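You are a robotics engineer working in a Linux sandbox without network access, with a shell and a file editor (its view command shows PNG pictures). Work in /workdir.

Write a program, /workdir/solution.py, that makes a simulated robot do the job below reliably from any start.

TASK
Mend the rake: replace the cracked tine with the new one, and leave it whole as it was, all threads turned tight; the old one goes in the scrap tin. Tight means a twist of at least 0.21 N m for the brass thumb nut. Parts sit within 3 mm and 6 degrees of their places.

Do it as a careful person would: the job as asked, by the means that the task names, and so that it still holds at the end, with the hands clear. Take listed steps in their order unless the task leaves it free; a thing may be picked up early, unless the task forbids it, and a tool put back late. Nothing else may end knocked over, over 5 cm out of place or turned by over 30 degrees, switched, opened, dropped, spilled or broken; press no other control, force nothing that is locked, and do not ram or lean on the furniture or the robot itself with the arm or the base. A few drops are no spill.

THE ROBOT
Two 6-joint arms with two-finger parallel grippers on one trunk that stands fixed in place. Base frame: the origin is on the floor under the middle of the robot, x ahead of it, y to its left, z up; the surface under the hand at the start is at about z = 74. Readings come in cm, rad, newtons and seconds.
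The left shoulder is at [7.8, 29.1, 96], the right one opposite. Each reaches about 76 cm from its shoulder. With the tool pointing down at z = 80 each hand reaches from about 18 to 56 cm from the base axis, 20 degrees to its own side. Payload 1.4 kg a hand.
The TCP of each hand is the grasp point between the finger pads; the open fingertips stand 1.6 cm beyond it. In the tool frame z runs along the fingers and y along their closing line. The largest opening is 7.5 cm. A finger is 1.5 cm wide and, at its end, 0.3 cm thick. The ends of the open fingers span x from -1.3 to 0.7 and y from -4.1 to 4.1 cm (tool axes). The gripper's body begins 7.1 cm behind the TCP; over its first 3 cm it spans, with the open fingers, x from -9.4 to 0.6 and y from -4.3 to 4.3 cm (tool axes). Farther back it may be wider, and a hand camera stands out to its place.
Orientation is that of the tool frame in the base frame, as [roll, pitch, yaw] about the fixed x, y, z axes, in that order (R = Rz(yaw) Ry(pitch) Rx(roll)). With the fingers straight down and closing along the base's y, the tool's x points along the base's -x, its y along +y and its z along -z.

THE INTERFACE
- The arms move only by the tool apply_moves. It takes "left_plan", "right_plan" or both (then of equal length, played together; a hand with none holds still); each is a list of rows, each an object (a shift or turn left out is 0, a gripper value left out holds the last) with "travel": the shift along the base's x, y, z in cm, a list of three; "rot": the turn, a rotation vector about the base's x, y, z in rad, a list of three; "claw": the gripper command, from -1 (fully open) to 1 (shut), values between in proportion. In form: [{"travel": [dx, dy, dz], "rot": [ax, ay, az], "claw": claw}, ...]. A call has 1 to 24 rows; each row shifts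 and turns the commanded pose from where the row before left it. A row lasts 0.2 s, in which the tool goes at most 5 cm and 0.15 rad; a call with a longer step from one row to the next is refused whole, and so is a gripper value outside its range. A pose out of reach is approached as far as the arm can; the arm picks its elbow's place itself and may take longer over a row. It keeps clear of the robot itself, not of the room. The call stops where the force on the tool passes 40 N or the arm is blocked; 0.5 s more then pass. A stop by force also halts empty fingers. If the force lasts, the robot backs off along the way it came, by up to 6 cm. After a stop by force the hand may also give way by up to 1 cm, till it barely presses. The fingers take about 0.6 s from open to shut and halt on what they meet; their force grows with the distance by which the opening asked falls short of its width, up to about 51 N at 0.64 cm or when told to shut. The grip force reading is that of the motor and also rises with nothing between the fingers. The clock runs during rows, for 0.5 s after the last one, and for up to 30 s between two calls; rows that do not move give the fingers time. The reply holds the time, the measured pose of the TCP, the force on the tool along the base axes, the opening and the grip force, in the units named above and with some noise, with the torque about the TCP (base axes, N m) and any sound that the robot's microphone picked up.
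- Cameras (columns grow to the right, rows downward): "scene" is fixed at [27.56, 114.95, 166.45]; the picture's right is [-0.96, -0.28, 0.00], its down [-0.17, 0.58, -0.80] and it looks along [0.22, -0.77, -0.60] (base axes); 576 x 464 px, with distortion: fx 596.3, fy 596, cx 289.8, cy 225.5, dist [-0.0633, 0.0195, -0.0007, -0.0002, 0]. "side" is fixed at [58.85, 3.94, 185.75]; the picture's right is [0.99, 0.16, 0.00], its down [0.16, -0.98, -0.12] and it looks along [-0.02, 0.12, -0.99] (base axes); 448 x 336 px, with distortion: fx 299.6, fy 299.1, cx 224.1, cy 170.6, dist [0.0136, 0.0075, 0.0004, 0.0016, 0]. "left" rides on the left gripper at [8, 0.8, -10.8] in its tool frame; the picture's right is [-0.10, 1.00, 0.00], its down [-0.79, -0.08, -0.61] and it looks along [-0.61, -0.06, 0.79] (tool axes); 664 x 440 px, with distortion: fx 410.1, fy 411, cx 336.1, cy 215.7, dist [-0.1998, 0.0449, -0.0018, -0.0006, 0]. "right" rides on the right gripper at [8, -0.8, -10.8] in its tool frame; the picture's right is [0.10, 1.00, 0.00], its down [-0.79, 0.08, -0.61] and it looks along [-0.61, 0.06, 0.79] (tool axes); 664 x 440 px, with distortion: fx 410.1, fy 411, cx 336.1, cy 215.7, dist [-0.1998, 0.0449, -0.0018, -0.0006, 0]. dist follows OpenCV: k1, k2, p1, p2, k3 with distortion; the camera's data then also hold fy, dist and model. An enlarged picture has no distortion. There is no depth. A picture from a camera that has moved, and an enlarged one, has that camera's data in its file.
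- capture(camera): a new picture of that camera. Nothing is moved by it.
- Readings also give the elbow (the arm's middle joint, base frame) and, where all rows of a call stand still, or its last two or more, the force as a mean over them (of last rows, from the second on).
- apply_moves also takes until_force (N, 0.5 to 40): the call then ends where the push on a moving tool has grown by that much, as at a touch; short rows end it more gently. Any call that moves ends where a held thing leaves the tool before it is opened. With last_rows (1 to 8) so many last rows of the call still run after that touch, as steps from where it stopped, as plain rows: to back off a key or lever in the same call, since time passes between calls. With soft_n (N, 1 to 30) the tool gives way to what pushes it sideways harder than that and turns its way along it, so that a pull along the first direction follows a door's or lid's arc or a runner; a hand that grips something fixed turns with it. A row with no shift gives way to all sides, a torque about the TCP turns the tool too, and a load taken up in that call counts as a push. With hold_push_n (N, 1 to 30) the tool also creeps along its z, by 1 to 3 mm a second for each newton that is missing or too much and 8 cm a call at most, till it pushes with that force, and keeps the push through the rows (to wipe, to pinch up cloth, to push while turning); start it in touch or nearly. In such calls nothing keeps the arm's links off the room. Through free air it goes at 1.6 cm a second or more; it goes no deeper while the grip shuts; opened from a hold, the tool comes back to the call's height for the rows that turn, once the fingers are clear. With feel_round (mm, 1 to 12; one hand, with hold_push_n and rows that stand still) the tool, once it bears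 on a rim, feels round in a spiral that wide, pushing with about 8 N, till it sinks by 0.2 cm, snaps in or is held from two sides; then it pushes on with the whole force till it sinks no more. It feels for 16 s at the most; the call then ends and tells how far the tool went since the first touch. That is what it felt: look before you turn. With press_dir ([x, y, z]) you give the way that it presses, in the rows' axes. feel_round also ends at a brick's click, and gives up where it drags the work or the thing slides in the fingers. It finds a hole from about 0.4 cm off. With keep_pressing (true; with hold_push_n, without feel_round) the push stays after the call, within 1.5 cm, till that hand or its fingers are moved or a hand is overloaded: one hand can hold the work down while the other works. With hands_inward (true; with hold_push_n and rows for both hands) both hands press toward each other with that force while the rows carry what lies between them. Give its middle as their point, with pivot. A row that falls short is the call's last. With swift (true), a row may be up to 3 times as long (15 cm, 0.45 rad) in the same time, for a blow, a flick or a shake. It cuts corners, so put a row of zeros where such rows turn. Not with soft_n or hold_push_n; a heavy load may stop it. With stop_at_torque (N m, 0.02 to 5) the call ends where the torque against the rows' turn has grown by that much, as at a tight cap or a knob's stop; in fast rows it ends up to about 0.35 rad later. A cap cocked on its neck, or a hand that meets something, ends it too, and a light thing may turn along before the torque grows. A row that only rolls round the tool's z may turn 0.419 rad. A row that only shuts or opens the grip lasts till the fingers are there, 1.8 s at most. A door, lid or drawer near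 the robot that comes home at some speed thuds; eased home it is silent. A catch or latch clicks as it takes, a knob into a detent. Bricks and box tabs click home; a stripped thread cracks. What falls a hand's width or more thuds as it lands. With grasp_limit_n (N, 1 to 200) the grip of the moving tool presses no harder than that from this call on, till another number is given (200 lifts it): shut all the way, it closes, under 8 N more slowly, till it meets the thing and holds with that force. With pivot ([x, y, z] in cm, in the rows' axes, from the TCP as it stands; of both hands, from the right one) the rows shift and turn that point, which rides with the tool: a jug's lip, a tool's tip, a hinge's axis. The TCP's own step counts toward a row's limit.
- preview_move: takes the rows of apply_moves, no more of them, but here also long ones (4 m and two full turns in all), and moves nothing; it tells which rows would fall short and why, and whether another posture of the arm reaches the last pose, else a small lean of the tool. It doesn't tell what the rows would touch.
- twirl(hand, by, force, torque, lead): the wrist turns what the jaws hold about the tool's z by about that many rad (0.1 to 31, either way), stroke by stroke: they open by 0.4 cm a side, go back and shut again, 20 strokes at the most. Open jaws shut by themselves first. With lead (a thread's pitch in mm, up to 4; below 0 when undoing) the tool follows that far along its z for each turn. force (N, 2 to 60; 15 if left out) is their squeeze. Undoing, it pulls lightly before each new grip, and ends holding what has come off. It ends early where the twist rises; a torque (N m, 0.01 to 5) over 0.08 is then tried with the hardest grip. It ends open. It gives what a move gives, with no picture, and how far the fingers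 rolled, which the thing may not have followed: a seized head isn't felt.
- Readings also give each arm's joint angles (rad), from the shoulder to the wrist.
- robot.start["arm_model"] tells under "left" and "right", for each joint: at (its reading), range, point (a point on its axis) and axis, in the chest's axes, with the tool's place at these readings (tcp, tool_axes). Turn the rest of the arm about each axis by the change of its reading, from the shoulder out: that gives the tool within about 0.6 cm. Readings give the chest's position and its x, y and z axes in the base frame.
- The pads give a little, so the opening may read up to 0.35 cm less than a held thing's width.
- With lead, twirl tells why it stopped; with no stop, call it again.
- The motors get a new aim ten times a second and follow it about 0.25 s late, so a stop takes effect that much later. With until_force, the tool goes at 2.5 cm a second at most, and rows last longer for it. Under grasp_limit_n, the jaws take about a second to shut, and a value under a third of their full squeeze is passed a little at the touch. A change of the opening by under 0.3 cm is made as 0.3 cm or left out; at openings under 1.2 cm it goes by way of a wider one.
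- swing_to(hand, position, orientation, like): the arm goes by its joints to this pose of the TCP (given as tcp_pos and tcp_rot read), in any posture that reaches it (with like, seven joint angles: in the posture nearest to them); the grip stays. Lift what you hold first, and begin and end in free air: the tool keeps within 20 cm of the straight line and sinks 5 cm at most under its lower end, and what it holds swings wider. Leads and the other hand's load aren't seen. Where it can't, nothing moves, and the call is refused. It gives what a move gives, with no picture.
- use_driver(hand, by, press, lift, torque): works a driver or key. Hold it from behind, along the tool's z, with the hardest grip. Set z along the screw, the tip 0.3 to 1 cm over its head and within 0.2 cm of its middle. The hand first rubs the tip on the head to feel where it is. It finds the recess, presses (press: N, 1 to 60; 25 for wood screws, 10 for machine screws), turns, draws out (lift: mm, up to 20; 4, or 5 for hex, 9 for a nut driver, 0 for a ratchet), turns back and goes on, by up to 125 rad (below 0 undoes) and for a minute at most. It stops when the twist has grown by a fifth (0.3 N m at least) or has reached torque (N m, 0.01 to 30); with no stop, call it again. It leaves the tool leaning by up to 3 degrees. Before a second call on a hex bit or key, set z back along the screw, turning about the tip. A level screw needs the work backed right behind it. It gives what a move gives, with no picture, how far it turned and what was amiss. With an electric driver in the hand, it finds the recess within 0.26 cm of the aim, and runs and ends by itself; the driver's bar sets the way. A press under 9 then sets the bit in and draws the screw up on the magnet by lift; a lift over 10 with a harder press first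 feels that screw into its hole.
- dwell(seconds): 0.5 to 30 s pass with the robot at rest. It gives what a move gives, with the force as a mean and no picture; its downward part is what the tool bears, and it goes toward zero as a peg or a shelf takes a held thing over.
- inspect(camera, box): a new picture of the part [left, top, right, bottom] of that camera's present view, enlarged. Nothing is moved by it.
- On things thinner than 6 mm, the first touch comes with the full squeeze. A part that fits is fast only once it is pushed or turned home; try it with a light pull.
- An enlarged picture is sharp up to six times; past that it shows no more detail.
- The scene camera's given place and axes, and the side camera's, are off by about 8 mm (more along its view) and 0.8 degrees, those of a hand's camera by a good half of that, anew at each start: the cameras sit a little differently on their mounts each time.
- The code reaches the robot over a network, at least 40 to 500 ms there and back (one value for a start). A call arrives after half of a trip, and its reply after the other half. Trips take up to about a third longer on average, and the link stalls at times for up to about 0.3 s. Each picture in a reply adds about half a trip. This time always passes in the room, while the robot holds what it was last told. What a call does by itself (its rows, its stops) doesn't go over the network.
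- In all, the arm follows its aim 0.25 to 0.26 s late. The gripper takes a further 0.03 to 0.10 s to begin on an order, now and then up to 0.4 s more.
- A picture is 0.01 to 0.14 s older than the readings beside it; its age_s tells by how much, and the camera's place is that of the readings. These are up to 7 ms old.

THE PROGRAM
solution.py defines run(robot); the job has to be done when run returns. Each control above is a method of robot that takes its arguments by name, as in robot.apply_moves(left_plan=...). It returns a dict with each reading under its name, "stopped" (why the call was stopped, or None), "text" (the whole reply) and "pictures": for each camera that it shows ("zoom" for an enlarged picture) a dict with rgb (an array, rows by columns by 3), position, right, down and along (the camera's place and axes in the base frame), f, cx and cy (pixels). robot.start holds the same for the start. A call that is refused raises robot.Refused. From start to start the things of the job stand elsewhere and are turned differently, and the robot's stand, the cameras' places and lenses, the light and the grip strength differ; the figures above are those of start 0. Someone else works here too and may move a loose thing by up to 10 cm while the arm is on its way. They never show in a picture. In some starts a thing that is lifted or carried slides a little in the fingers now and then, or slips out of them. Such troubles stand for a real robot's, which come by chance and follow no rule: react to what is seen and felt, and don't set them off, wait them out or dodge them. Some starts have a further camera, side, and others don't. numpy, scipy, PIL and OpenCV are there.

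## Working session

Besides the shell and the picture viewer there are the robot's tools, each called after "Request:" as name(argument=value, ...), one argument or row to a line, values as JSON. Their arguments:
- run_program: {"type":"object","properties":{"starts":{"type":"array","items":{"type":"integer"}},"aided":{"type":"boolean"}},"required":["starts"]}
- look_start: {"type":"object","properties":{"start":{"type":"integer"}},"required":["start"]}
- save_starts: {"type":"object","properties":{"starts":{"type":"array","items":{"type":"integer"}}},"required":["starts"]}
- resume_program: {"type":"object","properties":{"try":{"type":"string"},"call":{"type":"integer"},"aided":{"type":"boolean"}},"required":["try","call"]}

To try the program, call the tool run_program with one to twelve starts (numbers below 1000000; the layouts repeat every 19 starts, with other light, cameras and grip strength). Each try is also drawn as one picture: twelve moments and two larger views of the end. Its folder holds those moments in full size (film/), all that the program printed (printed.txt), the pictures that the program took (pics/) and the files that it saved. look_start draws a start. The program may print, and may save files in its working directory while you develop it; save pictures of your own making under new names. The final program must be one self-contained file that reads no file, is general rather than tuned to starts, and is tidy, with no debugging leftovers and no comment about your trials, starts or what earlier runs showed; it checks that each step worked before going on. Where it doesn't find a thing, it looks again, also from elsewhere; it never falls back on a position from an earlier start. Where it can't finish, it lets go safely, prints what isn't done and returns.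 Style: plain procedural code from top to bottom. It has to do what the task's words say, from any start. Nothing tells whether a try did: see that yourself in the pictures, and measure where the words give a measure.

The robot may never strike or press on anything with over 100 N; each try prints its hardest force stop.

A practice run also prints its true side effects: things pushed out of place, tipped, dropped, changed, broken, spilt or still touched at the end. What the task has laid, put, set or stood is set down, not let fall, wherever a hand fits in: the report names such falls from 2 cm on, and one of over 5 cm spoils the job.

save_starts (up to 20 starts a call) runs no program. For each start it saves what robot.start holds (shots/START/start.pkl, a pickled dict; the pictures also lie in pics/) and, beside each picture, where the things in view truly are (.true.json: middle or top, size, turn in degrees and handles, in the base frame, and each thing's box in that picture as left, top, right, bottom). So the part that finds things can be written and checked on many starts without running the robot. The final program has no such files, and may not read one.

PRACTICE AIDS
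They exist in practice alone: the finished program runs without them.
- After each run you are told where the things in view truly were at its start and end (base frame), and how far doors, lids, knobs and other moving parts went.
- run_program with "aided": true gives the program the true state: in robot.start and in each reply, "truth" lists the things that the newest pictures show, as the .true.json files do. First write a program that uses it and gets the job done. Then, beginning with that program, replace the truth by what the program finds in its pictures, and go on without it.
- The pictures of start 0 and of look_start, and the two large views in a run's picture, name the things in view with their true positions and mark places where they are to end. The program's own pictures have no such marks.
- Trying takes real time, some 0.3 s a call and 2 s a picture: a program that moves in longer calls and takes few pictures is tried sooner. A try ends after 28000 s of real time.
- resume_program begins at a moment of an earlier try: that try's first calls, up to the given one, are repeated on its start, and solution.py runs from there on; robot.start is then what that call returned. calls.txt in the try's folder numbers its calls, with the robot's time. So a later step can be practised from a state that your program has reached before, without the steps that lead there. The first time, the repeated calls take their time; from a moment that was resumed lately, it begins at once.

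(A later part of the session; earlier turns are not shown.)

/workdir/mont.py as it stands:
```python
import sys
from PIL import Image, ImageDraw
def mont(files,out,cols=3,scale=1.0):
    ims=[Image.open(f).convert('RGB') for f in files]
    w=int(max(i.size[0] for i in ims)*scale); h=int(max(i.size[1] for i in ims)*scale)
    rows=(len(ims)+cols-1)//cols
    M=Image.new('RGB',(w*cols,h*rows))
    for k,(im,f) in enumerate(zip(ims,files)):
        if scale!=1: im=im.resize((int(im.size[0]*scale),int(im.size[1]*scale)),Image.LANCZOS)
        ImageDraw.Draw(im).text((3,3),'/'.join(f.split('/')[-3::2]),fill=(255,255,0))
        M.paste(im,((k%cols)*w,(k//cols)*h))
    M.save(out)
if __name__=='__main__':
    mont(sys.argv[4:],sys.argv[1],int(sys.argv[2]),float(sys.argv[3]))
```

```bash
cd /workdir && awk '/===== screw the left/{f=1} /===== check/{f=0} f' runs/041_start209/log.txt | grep -v -E '^ +\[|^     home|^    lower|^  lift' | sed -E 's/lead \[[^]]*\] //; s/ err \[[^]]*\]//' | cut -c1-190 | awk '/stroke 17 /&&!a{a=1} a' | head -150
```

```text
 stroke 17 c620 t1165 [49.85 15.79 80.57] F (-12.20 3.90 1.20) Tz 0.09 w 2.86 42N {true [49.5, 15.0, 79.1] yaw -90.0 tilt 0 tilt 0 age 505}
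   call 624 apply_moves stopped in row 4 (left hand): the torque grew by the amount asked; the commanded pose is now the measured one ()
 stroke 18 c624 t1174 [49.28 15.50 80.60] F (-0.30 -0.80 -0.60) Tz -0.05 w 2.86 41N {true [49.5, 15.0, 79.1] yaw -90.0 tilt 0 tilt 0 age 509}
   gauge [-0.05 0.01 0.03] {true [49.5, 15.0, 79.1] yaw -90.0 tilt 0 tilt 0 age 512}
  tighten c630 t1181 [49.21 15.25 80.46] F (-1.70 0.50 1.00) Tz 0.27 w 2.89 44N 3 0.27
  tighten c631 t1182 [49.22 15.28 80.47] F (0.60 -1.20 0.80) Tz 0.42 w 2.89 43N -1 0.42
  tighten c632 t1184 [49.25 15.30 80.46] F (0.60 -1.00 1.10) Tz 0.40 w 2.89 44N -5 0.42
  tighten c633 t1186 [49.35 15.36 80.44] F (-1.20 -0.30 -0.80) Tz 0.35 w 2.89 43N -9 0.42
  tighten c634 t1187 [49.47 15.38 80.46] F (2.10 -0.70 1.90) Tz 0.26 w 2.86 42N -13 0.42
  tighten c635 t1189 [49.57 15.40 80.45] F (-0.10 -1.50 0.30) Tz 0.20 w 2.86 51N -17 0.42
  tighten c636 t1190 [49.60 15.38 80.44] F (0.50 -0.70 0.10) Tz 0.45 w 2.82 50N -21 0.45
  tighten c637 t1192 [49.65 15.39 80.43] F (-2.80 -1.20 0.00) Tz 0.52 w 2.82 49N -25 0.52
 stroke 19 c637 t1192 [49.65 15.39 80.43] F (-2.80 -1.20 0.00) Tz 0.52 w 2.82 49N {true [49.5, 15.0, 79.1] yaw -90.0 tilt 0 tilt 0 age 522}
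   gauge [-0.03 0.03 0.01] {true [49.5, 15.0, 79.1] yaw -90.0 tilt 0 tilt 0 age 525}
tight (0.52) 0.01 {true [49.5, 15.0, 79.1] yaw -90.0 tilt 0 tilt 0 age 525}
===== screw the right nut tight
KEEP at call 641 cpu 37
take right nut right 0.00 ([39.10 -5.31 75.34] yaw 37.98 lean 33.99)
TROUBLE the right nut is not where it was
KEEP at call 648 cpu 38
found right nut loose {true [49.5, -5.0, 79.8] yaw -94.0 tilt 0 tilt 180 age 538}
take right nut right 13.00 ([39.63 -4.43 75.51] yaw 122.11 lean 29.69)
reached c666 t1242 [39.60 -4.41 76.04] F (-0.50 0.60 -0.40) Tz 0.01 w 3.88 0N right nut [0.02 -0.05 -0.46] {true [49.5, -5.0, 79.8] yaw -94.0 tilt 0 tilt 179 age 551}
   call 671 apply_moves stopped in row 22 (right hand): the held thing left the tool; the commanded pose is now the measured one (heard: thud)
TROUBLE the right nut slipped out of the fingers
KEEP at call 671 cpu 41
found right nut loose {true [36.3, -4.7, 74.8] yaw 81.0 tilt 180 tilt 180 age 0}
take right nut right 13.00 ([36.19 -4.25 75.59] yaw 154.37 lean 30.19)
reached c691 t1290 [36.30 -4.22 75.89] F (-1.50 0.40 1.60) Tz -0.01 w 3.94 0N right nut [-0.02 0.06 -0.51] {true [36.3, -4.7, 74.8] yaw 81.0 tilt 180 tilt 178 age 8}
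free spot [39.81 -4.13 74.00] 0.17
lay 12.52 ([40.46 -5.38 76.12] yaw 117.42 lean 49.46)
letting go c713 t1333 [40.35 -5.38 76.31] F (3.30 1.70 -1.30) Tz -0.01 w 2.86 42N {true [40.0, -5.0, 79.6] yaw 32.0 tilt 102 tilt 100 age 10}
let go c717 t1336 [41.74 -8.59 78.67] F (4.80 0.80 -1.60) Tz -0.07 w 3.94 0N loose {true [39.8, -5.3, 75.5] yaw 28.0 tilt 90 tilt 94 age 0}
take right nut right 4.00 ([39.50 -4.03 76.40] yaw 119.28 lean 34.39)
reached c733 t1360 [39.83 -4.24 76.95] F (-0.70 -0.20 0.50) Tz 0.02 w 3.94 0N right nut [-0.08 -0.08 -0.07] {true [39.8, -5.3, 75.5] yaw 28.0 tilt 90 tilt 90 age 11}
put on right nut right ([48.72 -4.92 79.85] yaw 9.99 lean 60.70)
hover c741 t1376 [43.80 -4.96 82.36] F (-2.20 -3.00 3.20) Tz 0.15 w 2.79 51N True {true [45.0, -5.1, 81.3] yaw -66.0 tilt 1 tilt 2 age 0}
hover c747 t1381 [48.01 -4.55 82.32] F (-2.20 -2.10 -2.30) Tz -0.10 w 2.79 50N True {true [49.1, -4.6, 81.2] yaw -67.0 tilt 0 tilt 1 age 0}
sunk c759 t1396 [48.31 -4.92 80.94] F (-5.80 -2.10 7.00) Tz 0.08 w 2.79 51N (0 0) 0.04 [-0.12 -0.07 -0.04] {true [49.1, -4.6, 81.2] yaw -67.0 tilt 0 tilt 1 age 12}
letting go c760 t1397 [48.29 -4.89 81.06] F (-0.50 0.20 0.60) Tz -0.01 w 2.79 50N {true [49.1, -4.6, 81.2] yaw -67.0 tilt 0 tilt 1 age 13}
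let go c764 t1400 [44.65 -5.88 82.94] F (1.80 2.00 -1.50) Tz 0.03 w 3.91 0N rake {true [49.5, -5.0, 79.9] yaw -66.0 tilt 0 tilt 1 age 0}
KEEP at call 764 cpu 48
strokes right 20 -7 105
reached c779 t1423 [49.22 -4.73 81.15] F (1.40 0.30 0.90) Tz -0.01 w 3.91 0N right nut [0.00 0.04 0.10] {true [49.5, -5.0, 79.9] yaw -66.0 tilt 0 tilt 0 age 10}
   gauge [-0.05 0.00 0.78] {true [49.5, -5.0, 79.9] yaw -66.0 tilt 0 tilt 0 age 0}
 stroke 0 c786 t1437 [49.14 -4.67 81.20] F (0.80 -0.60 2.70) Tz 0.09 w 2.86 44N {true [49.5, -5.0, 79.9] yaw -66.0 tilt 0 tilt 0 age 5}
 stroke 1 c792 t1450 [49.09 -4.70 81.07] F (-3.40 -1.40 1.50) Tz 0.09 w 2.86 42N {true [49.5, -5.0, 79.9] yaw -66.0 tilt 0 tilt 0 age 11}
   gauge [0.00 -0.00 0.65] {true [49.5, -5.0, 79.8] yaw 73.0 tilt 0 tilt 0 age 0}
 stroke 2 c798 t1462 [49.06 -4.65 80.98] F (0.10 -0.20 0.80) Tz 0.07 w 2.92 43N {true [49.5, -5.0, 79.8] yaw 73.0 tilt 0 tilt 0 age 3}
 stroke 3 c802 t1473 [49.03 -4.58 81.04] F (-9.10 -5.70 -0.70) Tz 0.10 w 2.89 44N {true [49.5, -5.0, 79.8] yaw 73.0 tilt 0 tilt 0 age 7}
 stroke 4 c806 t1486 [49.16 -4.76 81.17] F (-9.20 -5.70 0.30) Tz 0.11 w 2.82 50N {true [49.5, -5.0, 79.8] yaw 73.0 tilt 0 tilt 0 age 11}
   gauge [0.01 -0.02 0.53] {true [49.5, -5.0, 79.7] yaw 98.0 tilt 0 tilt 0 age 0}
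 stroke 5 c813 t1499 [49.07 -4.60 81.03] F (-7.00 -5.60 0.80) Tz 0.12 w 2.89 44N {true [49.5, -5.0, 79.7] yaw 98.0 tilt 0 tilt 0 age 4}
 stroke 6 c818 t1512 [49.07 -4.71 80.98] F (-8.10 -5.70 0.00) Tz 0.12 w 2.89 42N {true [49.5, -5.0, 79.7] yaw 98.0 tilt 0 tilt 0 age 9}
 stroke 7 c822 t1523 [49.07 -4.63 81.00] F (0.00 -0.30 1.40) Tz 0.10 w 2.86 43N {true [49.5, -5.0, 79.7] yaw 98.0 tilt 0 tilt 0 age 13}
   gauge [0.01 -0.04 0.44] {true [49.5, -5.0, 79.6] yaw 125.0 tilt 0 tilt 0 age 0}
 stroke 8 c828 t1535 [49.14 -4.76 80.99] F (-3.00 -2.60 0.50) Tz 0.13 w 2.86 42N {true [49.5, -5.0, 79.6] yaw 125.0 tilt 0 tilt 0 age 3}
 stroke 9 c832 t1546 [49.12 -4.61 80.92] F (-4.90 -3.90 0.30) Tz 0.08 w 2.89 43N {true [49.5, -5.0, 79.6] yaw 125.0 tilt 0 tilt 0 age 7}
 stroke 10 c837 t1559 [49.01 -4.60 80.71] F (-8.70 -6.50 0.40) Tz 0.13 w 2.86 44N {true [49.5, -5.0, 79.6] yaw 125.0 tilt 0 tilt 0 age 12}
   gauge [0.02 -0.04 0.32] {true [49.5, -5.0, 79.5] yaw 152.0 tilt 0 tilt 0 age 0}
 stroke 11 c843 t1572 [49.13 -4.67 80.83] F (-7.10 -3.40 0.70) Tz 0.10 w 2.86 50N {true [49.5, -5.0, 79.5] yaw 152.0 tilt 0 tilt 0 age 3}
 stroke 12 c848 t1585 [49.16 -4.74 80.58] F (-3.60 -1.90 0.70) Tz 0.14 w 2.89 44N {true [49.5, -5.0, 79.5] yaw 152.0 tilt 0 tilt 0 age 8}
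 stroke 13 c855 t1600 [49.02 -4.59 80.64] F (-8.00 -7.20 -1.60) Tz 0.15 w 2.89 40N {true [49.5, -5.0, 79.5] yaw 152.0 tilt 0 tilt 0 age 15}
   gauge [-0.00 -0.03 0.19] {true [49.5, -5.0, 79.4] yaw 177.0 tilt 0 tilt 0 age 0}
 stroke 14 c861 t1612 [49.06 -4.68 80.64] F (-2.20 -1.30 0.20) Tz 0.08 w 2.86 43N {true [49.5, -5.0, 79.4] yaw 177.0 tilt 0 tilt 0 age 3}
 stroke 15 c866 t1625 [49.14 -4.66 80.59] F (-7.50 -5.50 -1.00) Tz 0.11 w 2.86 42N {true [49.5, -5.0, 79.4] yaw 177.0 tilt 0 tilt 0 age 8}
 stroke 16 c871 t1638 [49.08 -4.60 80.61] F (-7.40 -5.80 -1.10) Tz 0.14 w 2.89 42N {true [49.5, -5.0, 79.4] yaw 177.0 tilt 0 tilt 0 age 13}
   gauge [0.01 -0.03 0.08] {true [49.5, -5.0, 79.2] yaw -156.0 tilt 0 tilt 0 age 0}
 stroke 17 c877 t1650 [49.10 -4.61 80.60] F (-5.40 -3.30 -0.30) Tz 0.08 w 2.86 43N {true [49.5, -5.0, 79.2] yaw -156.0 tilt 0 tilt 0 age 3}
 stroke 18 c881 t1661 [49.17 -4.74 80.50] F (-2.00 -1.10 0.50) Tz 0.12 w 2.86 41N {true [49.5, -5.0, 79.2] yaw -156.0 tilt 0 tilt 0 age 7}
   call 885 apply_moves stopped in row 8 (right hand): the torque grew by the amount asked; the commanded pose is now the measured one ()
 stroke 19 c885 t1672 [49.30 -5.14 80.53] F (-0.10 -1.10 -0.50) Tz -0.02 w 2.92 43N {true [49.5, -5.0, 79.2] yaw -156.0 tilt 0 tilt 0 age 11}
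   gauge [0.01 -0.01 -0.03] {true [49.5, -5.0, 79.1] yaw -69.0 tilt 0 tilt 0 age 0}
  tighten c892 t1680 [49.74 -5.32 80.40] F (0.20 -0.70 0.40) Tz 0.12 w 2.86 45N 101 0.12
  tighten c893 t1682 [49.71 -5.27 80.43] F (1.10 0.80 1.00) Tz 0.12 w 2.86 42N 97 0.12
  tighten c894 t1683 [49.67 -5.24 80.42] F (1.30 0.20 1.50) Tz 0.26 w 2.86 42N 93 0.26
  tighten c895 t1685 [49.60 -5.24 80.38] F (0.80 0.30 1.20) Tz 0.38 w 2.86 43N 89 0.38
  tighten c896 t1686 [49.59 -5.24 80.37] F (2.10 0.80 2.00) Tz 0.34 w 2.86 43N 85 0.38
  tighten c897 t1688 [49.56 -5.24 80.38] F (0.10 0.30 1.70) Tz 0.43 w 2.86 43N 81 0.43
  tighten c898 t1690 [49.54 -5.24 80.38] F (0.00 -1.30 0.40) Tz 0.54 w 2.86 43N 77 0.54
 stroke 20 c898 t1690 [49.54 -5.24 80.38] F (0.00 -1.30 0.40) Tz 0.54 w 2.86 43N {true [49.5, -5.0, 79.1] yaw -69.0 tilt 0 tilt 0 age 10}
   gauge [0.00 -0.01 -0.03] {true [49.5, -5.0, 79.1] yaw -82.0 tilt 0 tilt 0 age 0}
tight (0.54) 0.00 {true [49.5, -5.0, 79.1] yaw -82.0 tilt 0 tilt 0 age 0}
===== go over both nuts again
KEEP at call 902 cpu 52
KEEP at call 902 cpu 52
strokes left 20 -105 7
reached c911 t1712 [49.15 15.22 80.42] F (-2.10 1.00 0.20) Tz 0.05 w 3.91 0N left nut [0.02 0.07 0.10] {true [49.5, 15.0, 79.1] yaw -5.0 tilt 0 tilt 1 age 3}
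   gauge [-0.09 0.04 0.04] {true [49.5, 15.0, 79.1] yaw -5.0 tilt 0 tilt 0 age 0}
   gauge [-0.03 0.03 0.02] {true [49.5, 15.0, 79.1] yaw -5.0 tilt 0 tilt 0 age 0}
  tighten c919 t1719 [49.30 15.22 80.63] F (0.00 -0.90 1.10) Tz 0.31 w 2.86 42N 3 0.31
  tighten c920 t1720 [49.29 15.24 80.62] F (0.80 -0.20 1.20) Tz 0.44 w 2.86 42N -1 0.44
  tighten c921 t1722 [49.30 15.32 80.62] F (0.50 -1.10 2.20) Tz 0.47 w 2.86 42N -5 0.47
 stroke 0 c921 t1722 [49.30 15.32 80.62] F (0.50 -1.10 2.20) Tz 0.47 w 2.86 42N {true [49.5, 15.0, 79.1] yaw -5.0 tilt 0 tilt 0 age 5}
   gauge [-0.05 0.01 0.03] {true [49.5, 15.0, 79.1] yaw -14.0 tilt 0 tilt 0 age 0}
tight (0.47) 0.03 {true [49.5, 15.0, 79.1] yaw -14.0 tilt 0 tilt 0 age 0}
KEEP at call 925 cpu 54
strokes right 20 -14 105
reached c937 t1748 [49.22 -4.65 80.46] F (-2.40 -0.70 0.10) Tz -0.04 w 3.94 0N right nut [-0.04 -0.06 0.04] {true [49.5, -5.0, 79.1] yaw -82.0 tilt 0 tilt 0 age 5}
   gauge [-0.10 0.00 0.06] {true [49.5, -5.0, 79.1] yaw -82.0 tilt 0 tilt 0 age 0}
   gauge [0.01 -0.02 -0.01] {true [49.5, -5.0, 79.1] yaw -82.0 tilt 0 tilt 0 age 0}
  tighten c948 t1761 [49.72 -5.21 80.58] F (7.60 3.30 0.50) Tz 0.48 w 2.89 43N 101 0.48
 stroke 0 c948 t1761 [49.72 -5.21 80.58] F (7.60 3.30 0.50) Tz 0.48 w 2.89 43N {true [49.5, -5.0, 79.1] yaw -82.0 tilt 0 tilt 0 age 6}
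   gauge [0.01 -0.02 -0.03] {true [49.5, -5.0, 79.1] yaw -82.0 tilt 0 tilt 0 age 0}
tight (0.48) 0.00 {true [49.5, -5.0, 79.1] yaw -82.0 tilt 0 tilt 0 age 0}
KEEP at call 952 cpu 56
strokes left 20 -105 7
reached c960 t1781 [49.15 15.33 80.58] F (-1.30 0.40 0.20) Tz 0.03 w 3.94 0N left nut [0.05 -0.02 -0.07] {true [49.5, 15.0, 79.1] yaw -14.0 tilt 0 tilt 0 age 2}
   gauge [-0.04 0.03 0.00] {true [49.5, 15.0, 79.1] yaw -14.0 tilt 0 tilt 0 age 0}
   gauge [-0.05 0.01 0.03] {true [49.5, 15.0, 79.1] yaw -14.0 tilt 0 tilt 0 age 0}
  tighten c969 t1789 [49.29 15.21 80.57] F (-0.20 -0.20 1.40) Tz 0.12 w 2.86 42N 3 0.12
  tighten c970 t1791 [49.25 15.25 80.56] F (0.30 0.00 1.40) Tz 0.30 w 2.82 51N -1 0.30
  tighten c971 t1793 [49.29 15.26 80.56] F (0.30 -1.10 1.70) Tz 0.48 w 2.82 51N -5 0.48
 stroke 0 c971 t1793 [49.29 15.26 80.56] F (0.30 -1.10 1.70) Tz 0.48 w 2.82 51N {true [49.5, 15.0, 79.1] yaw -14.0 tilt 0 tilt 0 age 6}
   gauge [-0.05 0.02 0.02] {true [49.5, 15.0, 79.1] yaw -15.0 tilt 0 tilt 0 age 0}
tight (0.48) 0.02 {true [49.5, 15.0, 79.1] yaw -15.0 tilt 0 tilt 0 age 0}
KEEP at call 975 cpu 57
strokes right 20 -14 105
reached c986 t1817 [49.11 -4.66 80.59] F (-2.40 -1.70 0.20) Tz -0.02 w 3.88 0N right nut [0.06 -0.03 -0.04] {true [49.5, -5.0, 79.1] yaw -82.0 tilt 0 tilt 0 age 4}
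   gauge [-0.08 0.00 0.06] {true [49.5, -5.0, 79.1] yaw -82.0 tilt 0 tilt 0 age 0}
   gauge [0.01 -0.02 -0.02] {true [49.5, -5.0, 79.1] yaw -82.0 tilt 0 tilt 0 age 0}
  tighten c995 t1828 [49.79 -5.37 80.26] F (1.60 -0.70 0.50) Tz 0.37 w 2.89 42N 101 0.37
  tighten c996 t1830 [49.73 -5.28 80.27] F (2.50 1.40 0.90) Tz 0.35 w 2.89 42N 97 0.37
  tighten c997 t1832 [49.69 -5.20 80.26] F (2.10 1.20 1.50) Tz 0.31 w 2.89 42N 93 0.37
  tighten c998 t1833 [49.67 -5.13 80.27] F (0.20 -0.10 -0.70) Tz 0.25 w 2.89 41N 89 0.37
  tighten c999 t1835 [49.67 -5.05 80.28] F (0.90 0.90 0.30) Tz 0.11 w 2.86 50N 85 0.37
  tighten c1000 t1836 [49.67 -5.01 80.28] F (2.10 0.50 -0.70) Tz 0.31 w 2.82 50N 81 0.37
  tighten c1001 t1838 [49.66 -4.96 80.26] F (2.50 0.40 1.30) Tz 0.43 w 2.82 48N 77 0.43
  tighten c1002 t1839 [49.67 -4.91 80.25] F (1.20 0.10 0.60) Tz 0.57 w 2.82 49N 73 0.57
 stroke 0 c1002 t1839 [49.67 -4.91 80.25] F (1.20 0.10 0.60) Tz 0.57 w 2.82 49N {true [49.5, -5.0, 79.1] yaw -82.0 tilt 0 tilt 0 age 11}
   gauge [0.00 -0.01 -0.03] {true [49.5, -5.0, 79.1] yaw -85.0 tilt 0 tilt 0 age 0}
tight (0.57) 0.00 {true [49.5, -5.0, 79.1] yaw -85.0 tilt 0 tilt 0 age 0}
```

```bash
cd /workdir && cmp solution.py old/solution_041.py && cp solution.py lib.py && awk 'length>120' solution.py | wc -l; grep -n -E "dbg|show\(|open\(|pickle|truth|DEV|keep\(\)|LAST|print\(" solution.py
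```

```text
0
1651:            print("Trouble: %s." % trouble)
1690:            print("Not done (%s): %s." % (trouble, "; ".join(what for what, step in steps[n:])))
1694:        print("The hands are not clear (%s)." % trouble)
```

Request:
run_program(
  starts=[112,113,114,115,116,117,118,119,120,121,122,123],
)

```text
start 112: the program ran to its end; ended at 1907 s after 987 calls; force stops 0; side effects: none; picture: runs/042_start112/film.png
truly, at the start (base frame, cm): tine middle [49.5, 10.6, 79.8], turned -90.0 degrees; tine middle [49.5, 7.8, 79.8], turned -90.0 degrees; tine middle [49.5, 5.0, 79.8], turned -90.0 degrees; tine middle [35.6, -14.8, 78.8], turned -75.0 degrees; tine middle [49.5, -0.6, 79.8], turned -90.0 degrees; keeper bar middle [49.5, 5.0, 77.9], turned -90.0 degrees; brass thumb nut middle [49.5, 15.0, 79.1], turned -90.0 degrees; brass thumb nut middle [49.5, -5.0, 79.1], turned -90.0 degrees; cracked tine middle [49.5, 2.2, 79.8], turned -90.0 degrees; rake scrap top [58.5, -21.0, 74.4], turned -90.0 degrees; tine block middle [37.6, -22.1, 75.0], turned -75.0 degrees; bar rest middle [48.5, 35.0, 74.7], turned -90.0 degrees; scrap tin middle [58.5, -21.0, 75.5], turned -90.0 degrees
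truly, at the end (base frame, cm): tine middle [49.5, 10.6, 79.8], turned -90.0 degrees; tine middle [49.5, 7.8, 79.8], turned -90.0 degrees; tine middle [49.5, 5.0, 79.8], turned -90.0 degrees; tine middle [49.5, 2.2, 79.8], turned -124.0 degrees; tine middle [49.5, -0.6, 79.8], turned -91.0 degrees; keeper bar middle [49.4, 5.0, 77.9], turned -90.0 degrees; brass thumb nut middle [49.5, 15.0, 79.1], turned -32.0 degrees; brass thumb nut middle [49.5, -5.0, 79.1], turned -110.0 degrees; cracked tine middle [58.8, -21.8, 75.1], turned 179.0 degrees; rake scrap top [58.5, -21.0, 74.4], turned -90.0 degrees; tine block middle [37.5, -22.1, 75.0], turned -74.0 degrees; bar rest middle [48.5, 35.0, 74.7], turned -90.0 degrees; scrap tin middle [58.5, -21.0, 75.5], turned -90.0 degrees
Trouble: the left nut is not where it was.

start 113: the program ran to its end; ended at 1769 s after 954 calls; force stops 0; side effects: none; picture: runs/042_start113/film.png
truly, at the start (base frame, cm): tine middle [49.5, 10.6, 79.8], turned -90.0 degrees; tine middle [49.5, 7.8, 79.8], turned -90.0 degrees; tine middle [49.5, 5.0, 79.8], turned -90.0 degrees; tine middle [46.3, -15.2, 78.8], turned -123.0 degrees; tine middle [49.5, -0.6, 79.8], turned -90.0 degrees; keeper bar middle [49.5, 5.0, 77.9], turned -90.0 degrees; brass thumb nut middle [49.5, 15.0, 79.1], turned -90.0 degrees; brass thumb nut middle [49.5, -5.0, 79.1], turned -90.0 degrees; cracked tine middle [49.5, 2.2, 79.8], turned -90.0 degrees; rake scrap top [58.5, -21.0, 74.4], turned -90.0 degrees; tine block middle [42.2, -21.5, 75.0], turned -123.0 degrees; scrap tin middle [58.5, -21.0, 75.5], turned -90.0 degrees; bar rest middle [48.5, 35.0, 74.7], turned -90.0 degrees
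truly, at the end (base frame, cm): tine middle [49.5, 10.6, 79.8], turned -90.0 degrees; tine middle [49.5, 7.8, 79.8], turned -90.0 degrees; tine middle [49.5, 5.0, 79.8], turned -90.0 degrees; tine middle [49.5, 2.2, 79.8], turned -123.0 degrees; tine middle [49.5, -0.6, 79.8], turned -90.0 degrees; keeper bar middle [49.6, 5.0, 77.9], turned -90.0 degrees; brass thumb nut middle [49.5, 15.0, 79.1], turned -17.0 degrees; brass thumb nut middle [49.5, -5.0, 79.1], turned -138.0 degrees; cracked tine middle [58.3, -21.8, 75.1], turned 169.0 degrees; rake scrap top [58.5, -21.0, 74.4], turned -90.0 degrees; bar rest middle [48.5, 35.0, 74.7], turned -90.0 degrees; tine block middle [42.2, -21.4, 75.0], turned -123.0 degrees; scrap tin middle [58.5, -21.0, 75.5], turned -90.0 degrees

start 114: the program ran to its end; ended at 1816 s after 931 calls; force stops 0; side effects: none; picture: runs/042_start114/film.png
truly, at the start (base frame, cm): tine middle [49.5, 10.6, 79.8], turned -90.0 degrees; tine middle [49.5, 7.8, 79.8], turned -90.0 degrees; tine middle [49.5, 5.0, 79.8], turned -90.0 degrees; tine middle [41.0, -12.7, 78.8], turned -108.0 degrees; tine middle [49.5, -0.6, 79.8], turned -90.0 degrees; keeper bar middle [49.5, 5.0, 77.9], turned -90.0 degrees; brass thumb nut middle [49.5, 15.0, 79.1], turned -90.0 degrees; brass thumb nut middle [49.5, -5.0, 79.1], turned -90.0 degrees; cracked tine middle [49.5, 2.2, 79.8], turned -90.0 degrees; rake scrap top [58.5, -21.0, 74.4], turned -90.0 degrees; tine block middle [38.7, -19.9, 75.0], turned -108.0 degrees; bar rest middle [48.5, 35.0, 74.7], turned -90.0 degrees; scrap tin middle [58.5, -21.0, 75.5], turned -90.0 degrees
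truly, at the end (base frame, cm): tine middle [49.5, 10.6, 79.8], turned -90.0 degrees; tine middle [49.5, 7.8, 79.8], turned -90.0 degrees; tine middle [49.5, 5.0, 79.8], turned -90.0 degrees; tine middle [49.5, 2.2, 79.8], turned -105.0 degrees; tine middle [49.5, -0.6, 79.8], turned -90.0 degrees; keeper bar middle [49.5, 5.1, 77.9], turned -90.0 degrees; brass thumb nut middle [49.5, 15.0, 79.1], turned -15.0 degrees; brass thumb nut middle [49.5, -5.0, 79.1], turned -94.0 degrees; cracked tine middle [58.9, -21.8, 75.1], turned 171.0 degrees; rake scrap top [58.5, -21.0, 74.4], turned -90.0 degrees; bar rest middle [48.5, 35.0, 74.7], turned -90.0 degrees; tine block middle [38.7, -19.8, 75.0], turned -107.0 degrees; scrap tin middle [58.5, -21.0, 75.5], turned -90.0 degrees

start 115: the program ran to its end; ended at 1861 s after 997 calls; force stops 0; side effects: none; picture: runs/042_start115/film.png
truly, at the start (base frame, cm): tine middle [49.5, 10.6, 79.8], turned -90.0 degrees; tine middle [49.5, 7.8, 79.8], turned -90.0 degrees; tine middle [49.5, 5.0, 79.8], turned -90.0 degrees; tine middle [38.9, -9.7, 78.8], turned -79.0 degrees; tine middle [49.5, -0.6, 79.8], turned -90.0 degrees; keeper bar middle [49.5, 5.0, 77.9], turned -90.0 degrees; brass thumb nut middle [49.5, 15.0, 79.1], turned -90.0 degrees; brass thumb nut middle [49.5, -5.0, 79.1], turned -90.0 degrees; cracked tine middle [49.5, 2.2, 79.8], turned -90.0 degrees; rake scrap top [58.5, -21.0, 74.4], turned -90.0 degrees; tine block middle [40.3, -17.1, 75.0], turned -79.0 degrees; bar rest middle [48.5, 35.0, 74.7], turned -90.0 degrees; scrap tin middle [58.5, -21.0, 75.5], turned -90.0 degrees
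truly, at the end (base frame, cm): tine middle [49.5, 10.6, 79.8], turned -89.0 degrees; tine middle [49.5, 7.8, 79.8], turned -89.0 degrees; tine middle [49.5, 5.0, 79.8], turned -89.0 degrees; tine middle [49.5, 2.2, 79.8], turned -105.0 degrees; tine middle [49.5, -0.6, 79.8], turned -89.0 degrees; keeper bar middle [49.4, 5.1, 77.9], turned -90.0 degrees; brass thumb nut middle [49.5, 15.0, 79.1], turned -44.0 degrees; brass thumb nut middle [49.5, -5.0, 79.1], turned -133.0 degrees; cracked tine middle [59.2, -22.0, 75.1], turned 178.0 degrees; rake scrap top [58.5, -21.0, 74.4], turned -90.0 degrees; bar rest middle [48.5, 35.0, 74.7], turned -90.0 degrees; tine block middle [40.2, -17.1, 75.0], turned -79.0 degrees; scrap tin middle [58.5, -21.0, 75.5], turned -90.0 degrees

start 116: the program ran to its end; ended at 1737 s after 945 calls; force stops 0; side effects: none; picture: runs/042_start116/film.png
truly, at the start (base frame, cm): tine middle [49.5, 10.6, 79.8], turned -90.0 degrees; tine middle [49.5, 7.8, 79.8], turned -90.0 degrees; tine middle [49.5, 5.0, 79.8], turned -90.0 degrees; tine middle [35.9, -12.3, 78.8], turned -86.0 degrees; tine middle [49.5, -0.6, 79.8], turned -90.0 degrees; keeper bar middle [49.5, 5.0, 77.9], turned -90.0 degrees; brass thumb nut middle [49.5, 15.0, 79.1], turned -90.0 degrees; brass thumb nut middle [49.5, -5.0, 79.1], turned -90.0 degrees; cracked tine middle [49.5, 2.2, 79.8], turned -90.0 degrees; rake scrap top [58.0, -8.7, 74.4], turned -92.0 degrees; tine block middle [36.5, -19.8, 75.0], turned -86.0 degrees; scrap tin middle [58.0, -8.7, 75.5], turned -92.0 degrees; bar rest middle [48.5, 35.0, 74.7], turned -90.0 degrees
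truly, at the end (base frame, cm): tine middle [49.5, 10.6, 79.8], turned -89.0 degrees; tine middle [49.5, 7.8, 79.8], turned -89.0 degrees; tine middle [49.5, 5.0, 79.8], turned -90.0 degrees; tine middle [49.5, 2.2, 79.8], turned -135.0 degrees; tine middle [49.5, -0.6, 79.8], turned -90.0 degrees; keeper bar middle [49.6, 5.1, 77.9], turned -90.0 degrees; brass thumb nut middle [49.5, 15.0, 79.1], turned -44.0 degrees; brass thumb nut middle [49.5, -5.0, 79.1], turned -123.0 degrees; cracked tine middle [58.4, -9.5, 75.1], turned 178.0 degrees; rake scrap top [58.0, -8.7, 74.4], turned -92.0 degrees; tine block middle [36.6, -20.0, 75.0], turned -87.0 degrees; bar rest middle [48.5, 35.0, 74.7], turned -90.0 degrees; scrap tin middle [58.0, -8.7, 75.5], turned -92.0 degrees

start 117: the program ran to its end; ended at 2329 s after 1059 calls; force stops 0; side effects: none; picture: runs/042_start117/film.png
truly, at the start (base frame, cm): tine middle [49.5, 10.6, 79.8], turned -90.0 degrees; tine middle [49.5, 7.8, 79.8], turned -90.0 degrees; tine middle [49.5, 5.0, 79.8], turned -90.0 degrees; tine middle [42.1, -14.1, 78.8], turned -85.0 degrees; tine middle [49.5, -0.6, 79.8], turned -90.0 degrees; keeper bar middle [49.5, 5.0, 77.9], turned -90.0 degrees; brass thumb nut middle [49.5, 15.0, 79.1], turned -90.0 degrees; brass thumb nut middle [49.5, -5.0, 79.1], turned -90.0 degrees; cracked tine middle [49.5, 2.2, 79.8], turned -90.0 degrees; rake scrap top [58.5, -21.0, 74.4], turned -90.0 degrees; tine block middle [42.8, -21.5, 75.0], turned -85.0 degrees; bar rest middle [48.5, 35.0, 74.7], turned -90.0 degrees; scrap tin middle [58.5, -21.0, 75.5], turned -90.0 degrees
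truly, at the end (base frame, cm): tine middle [49.5, 10.6, 79.8], turned -90.0 degrees; tine middle [49.5, 7.8, 79.8], turned -89.0 degrees; tine middle [49.5, 5.0, 79.8], turned -89.0 degrees; tine middle [49.5, 2.2, 79.8], turned -85.0 degrees; tine middle [49.5, -0.6, 79.8], turned -89.0 degrees; keeper bar middle [49.6, 5.0, 77.9], turned -90.0 degrees; brass thumb nut middle [49.5, 15.0, 79.1], turned -152.0 degrees; brass thumb nut middle [49.5, -5.0, 79.1], turned -138.0 degrees; cracked tine middle [58.7, -21.9, 75.1], turned 171.0 degrees; rake scrap top [58.5, -21.0, 74.4], turned -90.0 degrees; bar rest middle [48.5, 35.0, 74.7], turned -90.0 degrees; tine block middle [42.7, -21.5, 75.0], turned -84.0 degrees; scrap tin middle [58.5, -21.0, 75.5], turned -90.0 degrees
Trouble: the left nut is not where it was.
Trouble: the left nut slipped out of the fingers.

start 118: the program ran to its end; ended at 2051 s after 1002 calls; force stops 0; side effects: none; picture: runs/042_start118/film.png
truly, at the start (base frame, cm): tine middle [49.5, 10.6, 79.8], turned -90.0 degrees; tine middle [49.5, 7.8, 79.8], turned -90.0 degrees; tine middle [49.5, 5.0, 79.8], turned -90.0 degrees; tine middle [37.2, -11.0, 78.8], turned -68.0 degrees; tine middle [49.5, -0.6, 79.8], turned -90.0 degrees; keeper bar middle [49.5, 5.0, 77.9], turned -90.0 degrees; brass thumb nut middle [49.5, 15.0, 79.1], turned -90.0 degrees; brass thumb nut middle [49.5, -5.0, 79.1], turned -90.0 degrees; cracked tine middle [49.5, 2.2, 79.8], turned -90.0 degrees; rake scrap top [58.5, -21.0, 74.4], turned -90.0 degrees; tine block middle [40.1, -18.0, 75.0], turned -68.0 degrees; bar rest middle [48.5, 35.0, 74.7], turned -90.0 degrees; scrap tin middle [58.5, -21.0, 75.5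], turned -90.0 degrees
truly, at the end (base frame, cm): tine middle [49.5, 10.6, 79.8], turned -89.0 degrees; tine middle [49.5, 7.8, 79.8], turned -89.0 degrees; tine middle [49.5, 5.0, 79.8], turned -89.0 degrees; tine middle [49.5, 2.2, 79.8], turned -105.0 degrees; tine middle [49.5, -0.6, 79.8], turned -89.0 degrees; keeper bar middle [49.5, 5.1, 77.9], turned -90.0 degrees; brass thumb nut middle [49.5, 15.0, 79.1], turned -45.0 degrees; cracked tine middle [58.6, -21.9, 75.1], turned 179.0 degrees; rake scrap top [58.5, -21.0, 74.4], turned -90.0 degrees; bar rest middle [48.5, 35.0, 74.7], turned -90.0 degrees; tine block middle [40.0, -18.1, 75.0], turned -67.0 degrees; scrap tin middle [58.5, -21.0, 75.5], turned -90.0 degrees

start 119: the program ran to its end; ended at 1727 s after 954 calls; force stops 0; side effects: none; picture: runs/042_start119/film.png
truly, at the start (base frame, cm): tine middle [49.5, 10.6, 79.8], turned -90.0 degrees; tine middle [49.5, 7.8, 79.8], turned -90.0 degrees; tine middle [49.5, 5.0, 79.8], turned -90.0 degrees; tine middle [45.8, -19.4, 78.8], turned -113.0 degrees; tine middle [49.5, -0.6, 79.8], turned -90.0 degrees; keeper bar middle [49.5, 5.0, 77.9], turned -90.0 degrees; brass thumb nut middle [49.5, 15.0, 79.1], turned -90.0 degrees; brass thumb nut middle [49.5, -5.0, 79.1], turned -90.0 degrees; cracked tine middle [49.5, 2.2, 79.8], turned -90.0 degrees; rake scrap top [58.5, -21.0, 74.4], turned -90.0 degrees; tine block middle [42.9, -26.4, 75.0], turned -113.0 degrees; scrap tin middle [58.5, -21.0, 75.5], turned -90.0 degrees; bar rest middle [48.5, 35.0, 74.7], turned -90.0 degrees
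truly, at the end (base frame, cm): tine middle [49.5, 10.6, 79.8], turned -90.0 degrees; tine middle [49.5, 7.8, 79.8], turned -90.0 degrees; tine middle [49.5, 5.0, 79.8], turned -90.0 degrees; tine middle [49.5, 2.2, 79.8], turned -110.0 degrees; tine middle [49.5, -0.6, 79.8], turned -90.0 degrees; keeper bar middle [49.5, 5.0, 77.9], turned -90.0 degrees; brass thumb nut middle [49.5, 15.0, 79.1], turned -15.0 degrees; brass thumb nut middle [49.5, -5.0, 79.1], turned -93.0 degrees; cracked tine middle [58.8, -21.8, 75.1], turned 179.0 degrees; rake scrap top [58.5, -21.0, 74.4], turned -90.0 degrees; tine block middle [42.8, -26.4, 75.0], turned -112.0 degrees; bar rest middle [48.5, 35.0, 74.7], turned -90.0 degrees; scrap tin middle [58.5, -21.0, 75.5], turned -90.0 degrees

start 120: the program ran to its end; ended at 1835 s after 945 calls; force stops 0; side effects: none; picture: runs/042_start120/film.png
truly, at the start (base frame, cm): tine middle [49.5, 10.6, 79.8], turned -90.0 degrees; tine middle [49.5, 7.8, 79.8], turned -90.0 degrees; tine middle [49.5, 5.0, 79.8], turned -90.0 degrees; tine middle [39.6, -17.9, 78.8], turned -76.0 degrees; tine middle [49.5, -0.6, 79.8], turned -90.0 degrees; keeper bar middle [49.5, 5.0, 77.9], turned -90.0 degrees; brass thumb nut middle [49.5, 15.0, 79.1], turned -90.0 degrees; brass thumb nut middle [49.5, -5.0, 79.1], turned -90.0 degrees; cracked tine middle [49.5, 2.2, 79.8], turned -90.0 degrees; rake scrap top [58.5, -21.0, 74.4], turned -90.0 degrees; tine block middle [41.5, -25.2, 75.0], turned -76.0 degrees; bar rest middle [48.5, 35.0, 74.7], turned -90.0 degrees; scrap tin middle [58.5, -21.0, 75.5], turned -90.0 degrees
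truly, at the end (base frame, cm): tine middle [49.5, 10.6, 79.8], turned -90.0 degrees; tine middle [49.5, 7.8, 79.8], turned -90.0 degrees; tine middle [49.5, 5.0, 79.8], turned -90.0 degrees; tine middle [49.5, 2.2, 79.8], turned -94.0 degrees; tine middle [49.5, -0.6, 79.8], turned -90.0 degrees; keeper bar middle [49.5, 5.0, 77.9], turned -90.0 degrees; brass thumb nut middle [49.5, 15.0, 79.1], turned -17.0 degrees; brass thumb nut middle [49.5, -5.0, 79.1], turned -92.0 degrees; cracked tine middle [58.1, -21.6, 75.1], turned 168.0 degrees; rake scrap top [58.5, -21.0, 74.4], turned -90.0 degrees; tine block middle [41.5, -25.1, 75.0], turned -75.0 degrees; bar rest middle [48.5, 35.0, 74.7], turned -90.0 degrees; scrap tin middle [58.5, -21.0, 75.5], turned -90.0 degrees

start 121: the program ran to its end; ended at 1984 s after 940 calls; force stops 0; side effects: none; picture: runs/042_start121/film.png
truly, at the start (base frame, cm): tine middle [49.5, 10.6, 79.8], turned -90.0 degrees; tine middle [49.5, 7.8, 79.8], turned -90.0 degrees; tine middle [49.5, 5.0, 79.8], turned -90.0 degrees; tine middle [58.3, -17.0, 78.8], turned -81.0 degrees; tine middle [49.5, -0.6, 79.8], turned -90.0 degrees; keeper bar middle [49.5, 5.0, 77.9], turned -90.0 degrees; brass thumb nut middle [49.5, 15.0, 79.1], turned -90.0 degrees; brass thumb nut middle [49.5, -5.0, 79.1], turned -90.0 degrees; cracked tine middle [49.5, 2.2, 79.8], turned -90.0 degrees; rake scrap top [39.2, 1.3, 74.4], turned 82.0 degrees; scrap tin middle [39.2, 1.3, 75.5], turned 82.0 degrees; bar rest middle [48.5, 35.0, 74.7], turned -90.0 degrees; tine block middle [59.5, -24.4, 75.0], turned -81.0 degrees
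truly, at the end (base frame, cm): tine middle [49.5, 10.6, 79.8], turned -90.0 degrees; tine middle [49.5, 7.8, 79.8], turned -90.0 degrees; tine middle [49.5, 5.0, 79.8], turned -90.0 degrees; tine middle [49.5, 2.2, 79.8], turned -75.0 degrees; tine middle [49.5, -0.6, 79.8], turned -90.0 degrees; keeper bar middle [49.4, 5.1, 77.9], turned -90.0 degrees; brass thumb nut middle [49.5, 15.0, 79.1], turned -14.0 degrees; brass thumb nut middle [49.5, -5.0, 79.1], turned -125.0 degrees; cracked tine middle [38.9, 3.0, 75.1], turned -5.0 degrees; rake scrap top [39.2, 1.3, 74.4], turned 82.0 degrees; bar rest middle [48.5, 35.0, 74.7], turned -90.0 degrees; tine block middle [59.3, -24.2, 75.0], turned -81.0 degrees; scrap tin middle [39.2, 1.3, 75.5], turned 82.0 degrees

start 122: the program ran to its end; ended at 1760 s after 940 calls; force stops 0; side effects: none; picture: runs/042_start122/film.png
truly, at the start (base frame, cm): tine middle [49.5, 10.6, 79.8], turned -90.0 degrees; tine middle [49.5, 7.8, 79.8], turned -90.0 degrees; tine middle [49.5, 5.0, 79.8], turned -90.0 degrees; tine middle [31.2, -12.3, 78.8], turned -65.0 degrees; tine middle [49.5, -0.6, 79.8], turned -90.0 degrees; keeper bar middle [49.5, 5.0, 77.9], turned -90.0 degrees; brass thumb nut middle [49.5, 15.0, 79.1], turned -90.0 degrees; brass thumb nut middle [49.5, -5.0, 79.1], turned -90.0 degrees; cracked tine middle [49.5, 2.2, 79.8], turned -90.0 degrees; rake scrap top [58.5, -21.0, 74.4], turned -90.0 degrees; tine block middle [34.4, -19.1, 75.0], turned -65.0 degrees; bar rest middle [48.5, 35.0, 74.7], turned -90.0 degrees; scrap tin middle [58.5, -21.0, 75.5], turned -90.0 degrees
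truly, at the end (base frame, cm): tine middle [49.5, 10.6, 79.8], turned -90.0 degrees; tine middle [49.5, 7.8, 79.8], turned -90.0 degrees; tine middle [49.5, 5.0, 79.8], turned -90.0 degrees; tine middle [49.5, 2.2, 79.8], turned -135.0 degrees; tine middle [49.5, -0.6, 79.8], turned -89.0 degrees; keeper bar middle [49.5, 5.1, 77.9], turned -90.0 degrees; brass thumb nut middle [49.5, 15.0, 79.1], turned -3.0 degrees; brass thumb nut middle [49.5, -5.0, 79.1], turned -138.0 degrees; cracked tine middle [59.3, -22.0, 75.1], turned 179.0 degrees; rake scrap top [58.5, -21.0, 74.4], turned -90.0 degrees; bar rest middle [48.5, 35.0, 74.7], turned -90.0 degrees; tine block middle [34.3, -19.1, 75.0], turned -64.0 degrees; scrap tin middle [58.5, -21.0, 75.5], turned -90.0 degrees

start 123: the program ran to its end; ended at 2205 s after 969 calls; force stops 0; side effects: none; picture: runs/042_start123/film.png
truly, at the start (base frame, cm): tine middle [49.5, 0.6, 79.8], turned -90.0 degrees; tine middle [49.5, -2.2, 79.8], turned -90.0 degrees; tine middle [49.5, -5.0, 79.8], turned -90.0 degrees; tine middle [41.0, -26.2, 78.8], turned -120.0 degrees; tine middle [49.5, -10.6, 79.8], turned -90.0 degrees; keeper bar middle [49.5, -5.0, 77.9], turned -90.0 degrees; brass thumb nut middle [49.5, 5.0, 79.1], turned -90.0 degrees; brass thumb nut middle [49.5, -15.0, 79.1], turned -90.0 degrees; cracked tine middle [49.5, -7.8, 79.8], turned -90.0 degrees; rake scrap top [58.5, -31.0, 74.4], turned -90.0 degrees; tine block middle [37.2, -32.7, 75.0], turned -120.0 degrees; bar rest middle [48.5, 25.0, 74.7], turned -90.0 degrees; scrap tin middle [58.5, -31.0, 75.5], turned -90.0 degrees
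truly, at the end (base frame, cm): tine middle [49.5, 0.6, 79.8], turned -90.0 degrees; tine middle [49.5, -2.2, 79.8], turned -90.0 degrees; tine middle [49.5, -5.0, 79.8], turned -90.0 degrees; tine middle [49.5, -7.8, 79.8], turned -119.0 degrees; tine middle [49.5, -10.6, 79.8], turned -90.0 degrees; keeper bar middle [49.6, -5.0, 77.9], turned -90.0 degrees; brass thumb nut middle [49.5, 5.0, 79.1], turned -2.0 degrees; brass thumb nut middle [49.5, -15.0, 79.1], turned -138.0 degrees; cracked tine middle [58.4, -30.5, 75.1], turned 2.0 degrees; rake scrap top [58.5, -31.1, 74.4], turned -90.0 degrees; tine block middle [37.2, -32.6, 75.0], turned -120.0 degrees; bar rest middle [48.5, 25.0, 74.7], turned -90.0 degrees; scrap tin middle [58.5, -31.1, 75.5], turned -90.0 degrees
```

```bash
cd /workdir && cmp solution.py old/solution_041.py && cmp solution.py runs/042_start118/solution.py && echo same; F=""; for s in $(seq 112 123); do P=runs/042_start$s/pics; f=$(ls $P | grep -E '_(right|left).png' | sort -n | tail -1); F="$F $P/$f"; echo "$s $f: $(cat runs/042_start$s/printed.txt | tr '\n' ' ')"; done; python3 mont.py v/a.jpg 3 0.8 $F; ls runs/042_start118/pics | grep png | sort -n | tail -10
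```

```text
same
112 1047_right.png: Trouble: the left nut is not where it was. 
113 1013_right.png: 
114 990_right.png: 
115 1057_right.png: 
116 1001_right.png: 
117 1120_right.png: Trouble: the left nut is not where it was. Trouble: the left nut slipped out of the fingers. 
118 1063_right.png: 
119 1012_right.png: 
120 1003_right.png: 
121 995_right.png: 
122 996_right.png: 
123 1031_right.png: 
1048_right.png
1049_zoom.png
1057_right.png
1058_zoom.png
1063_right.png
1064_zoom.png
1065_zoom.png
1066_zoom.png
1068_zoom.png
1070_zoom.png
```

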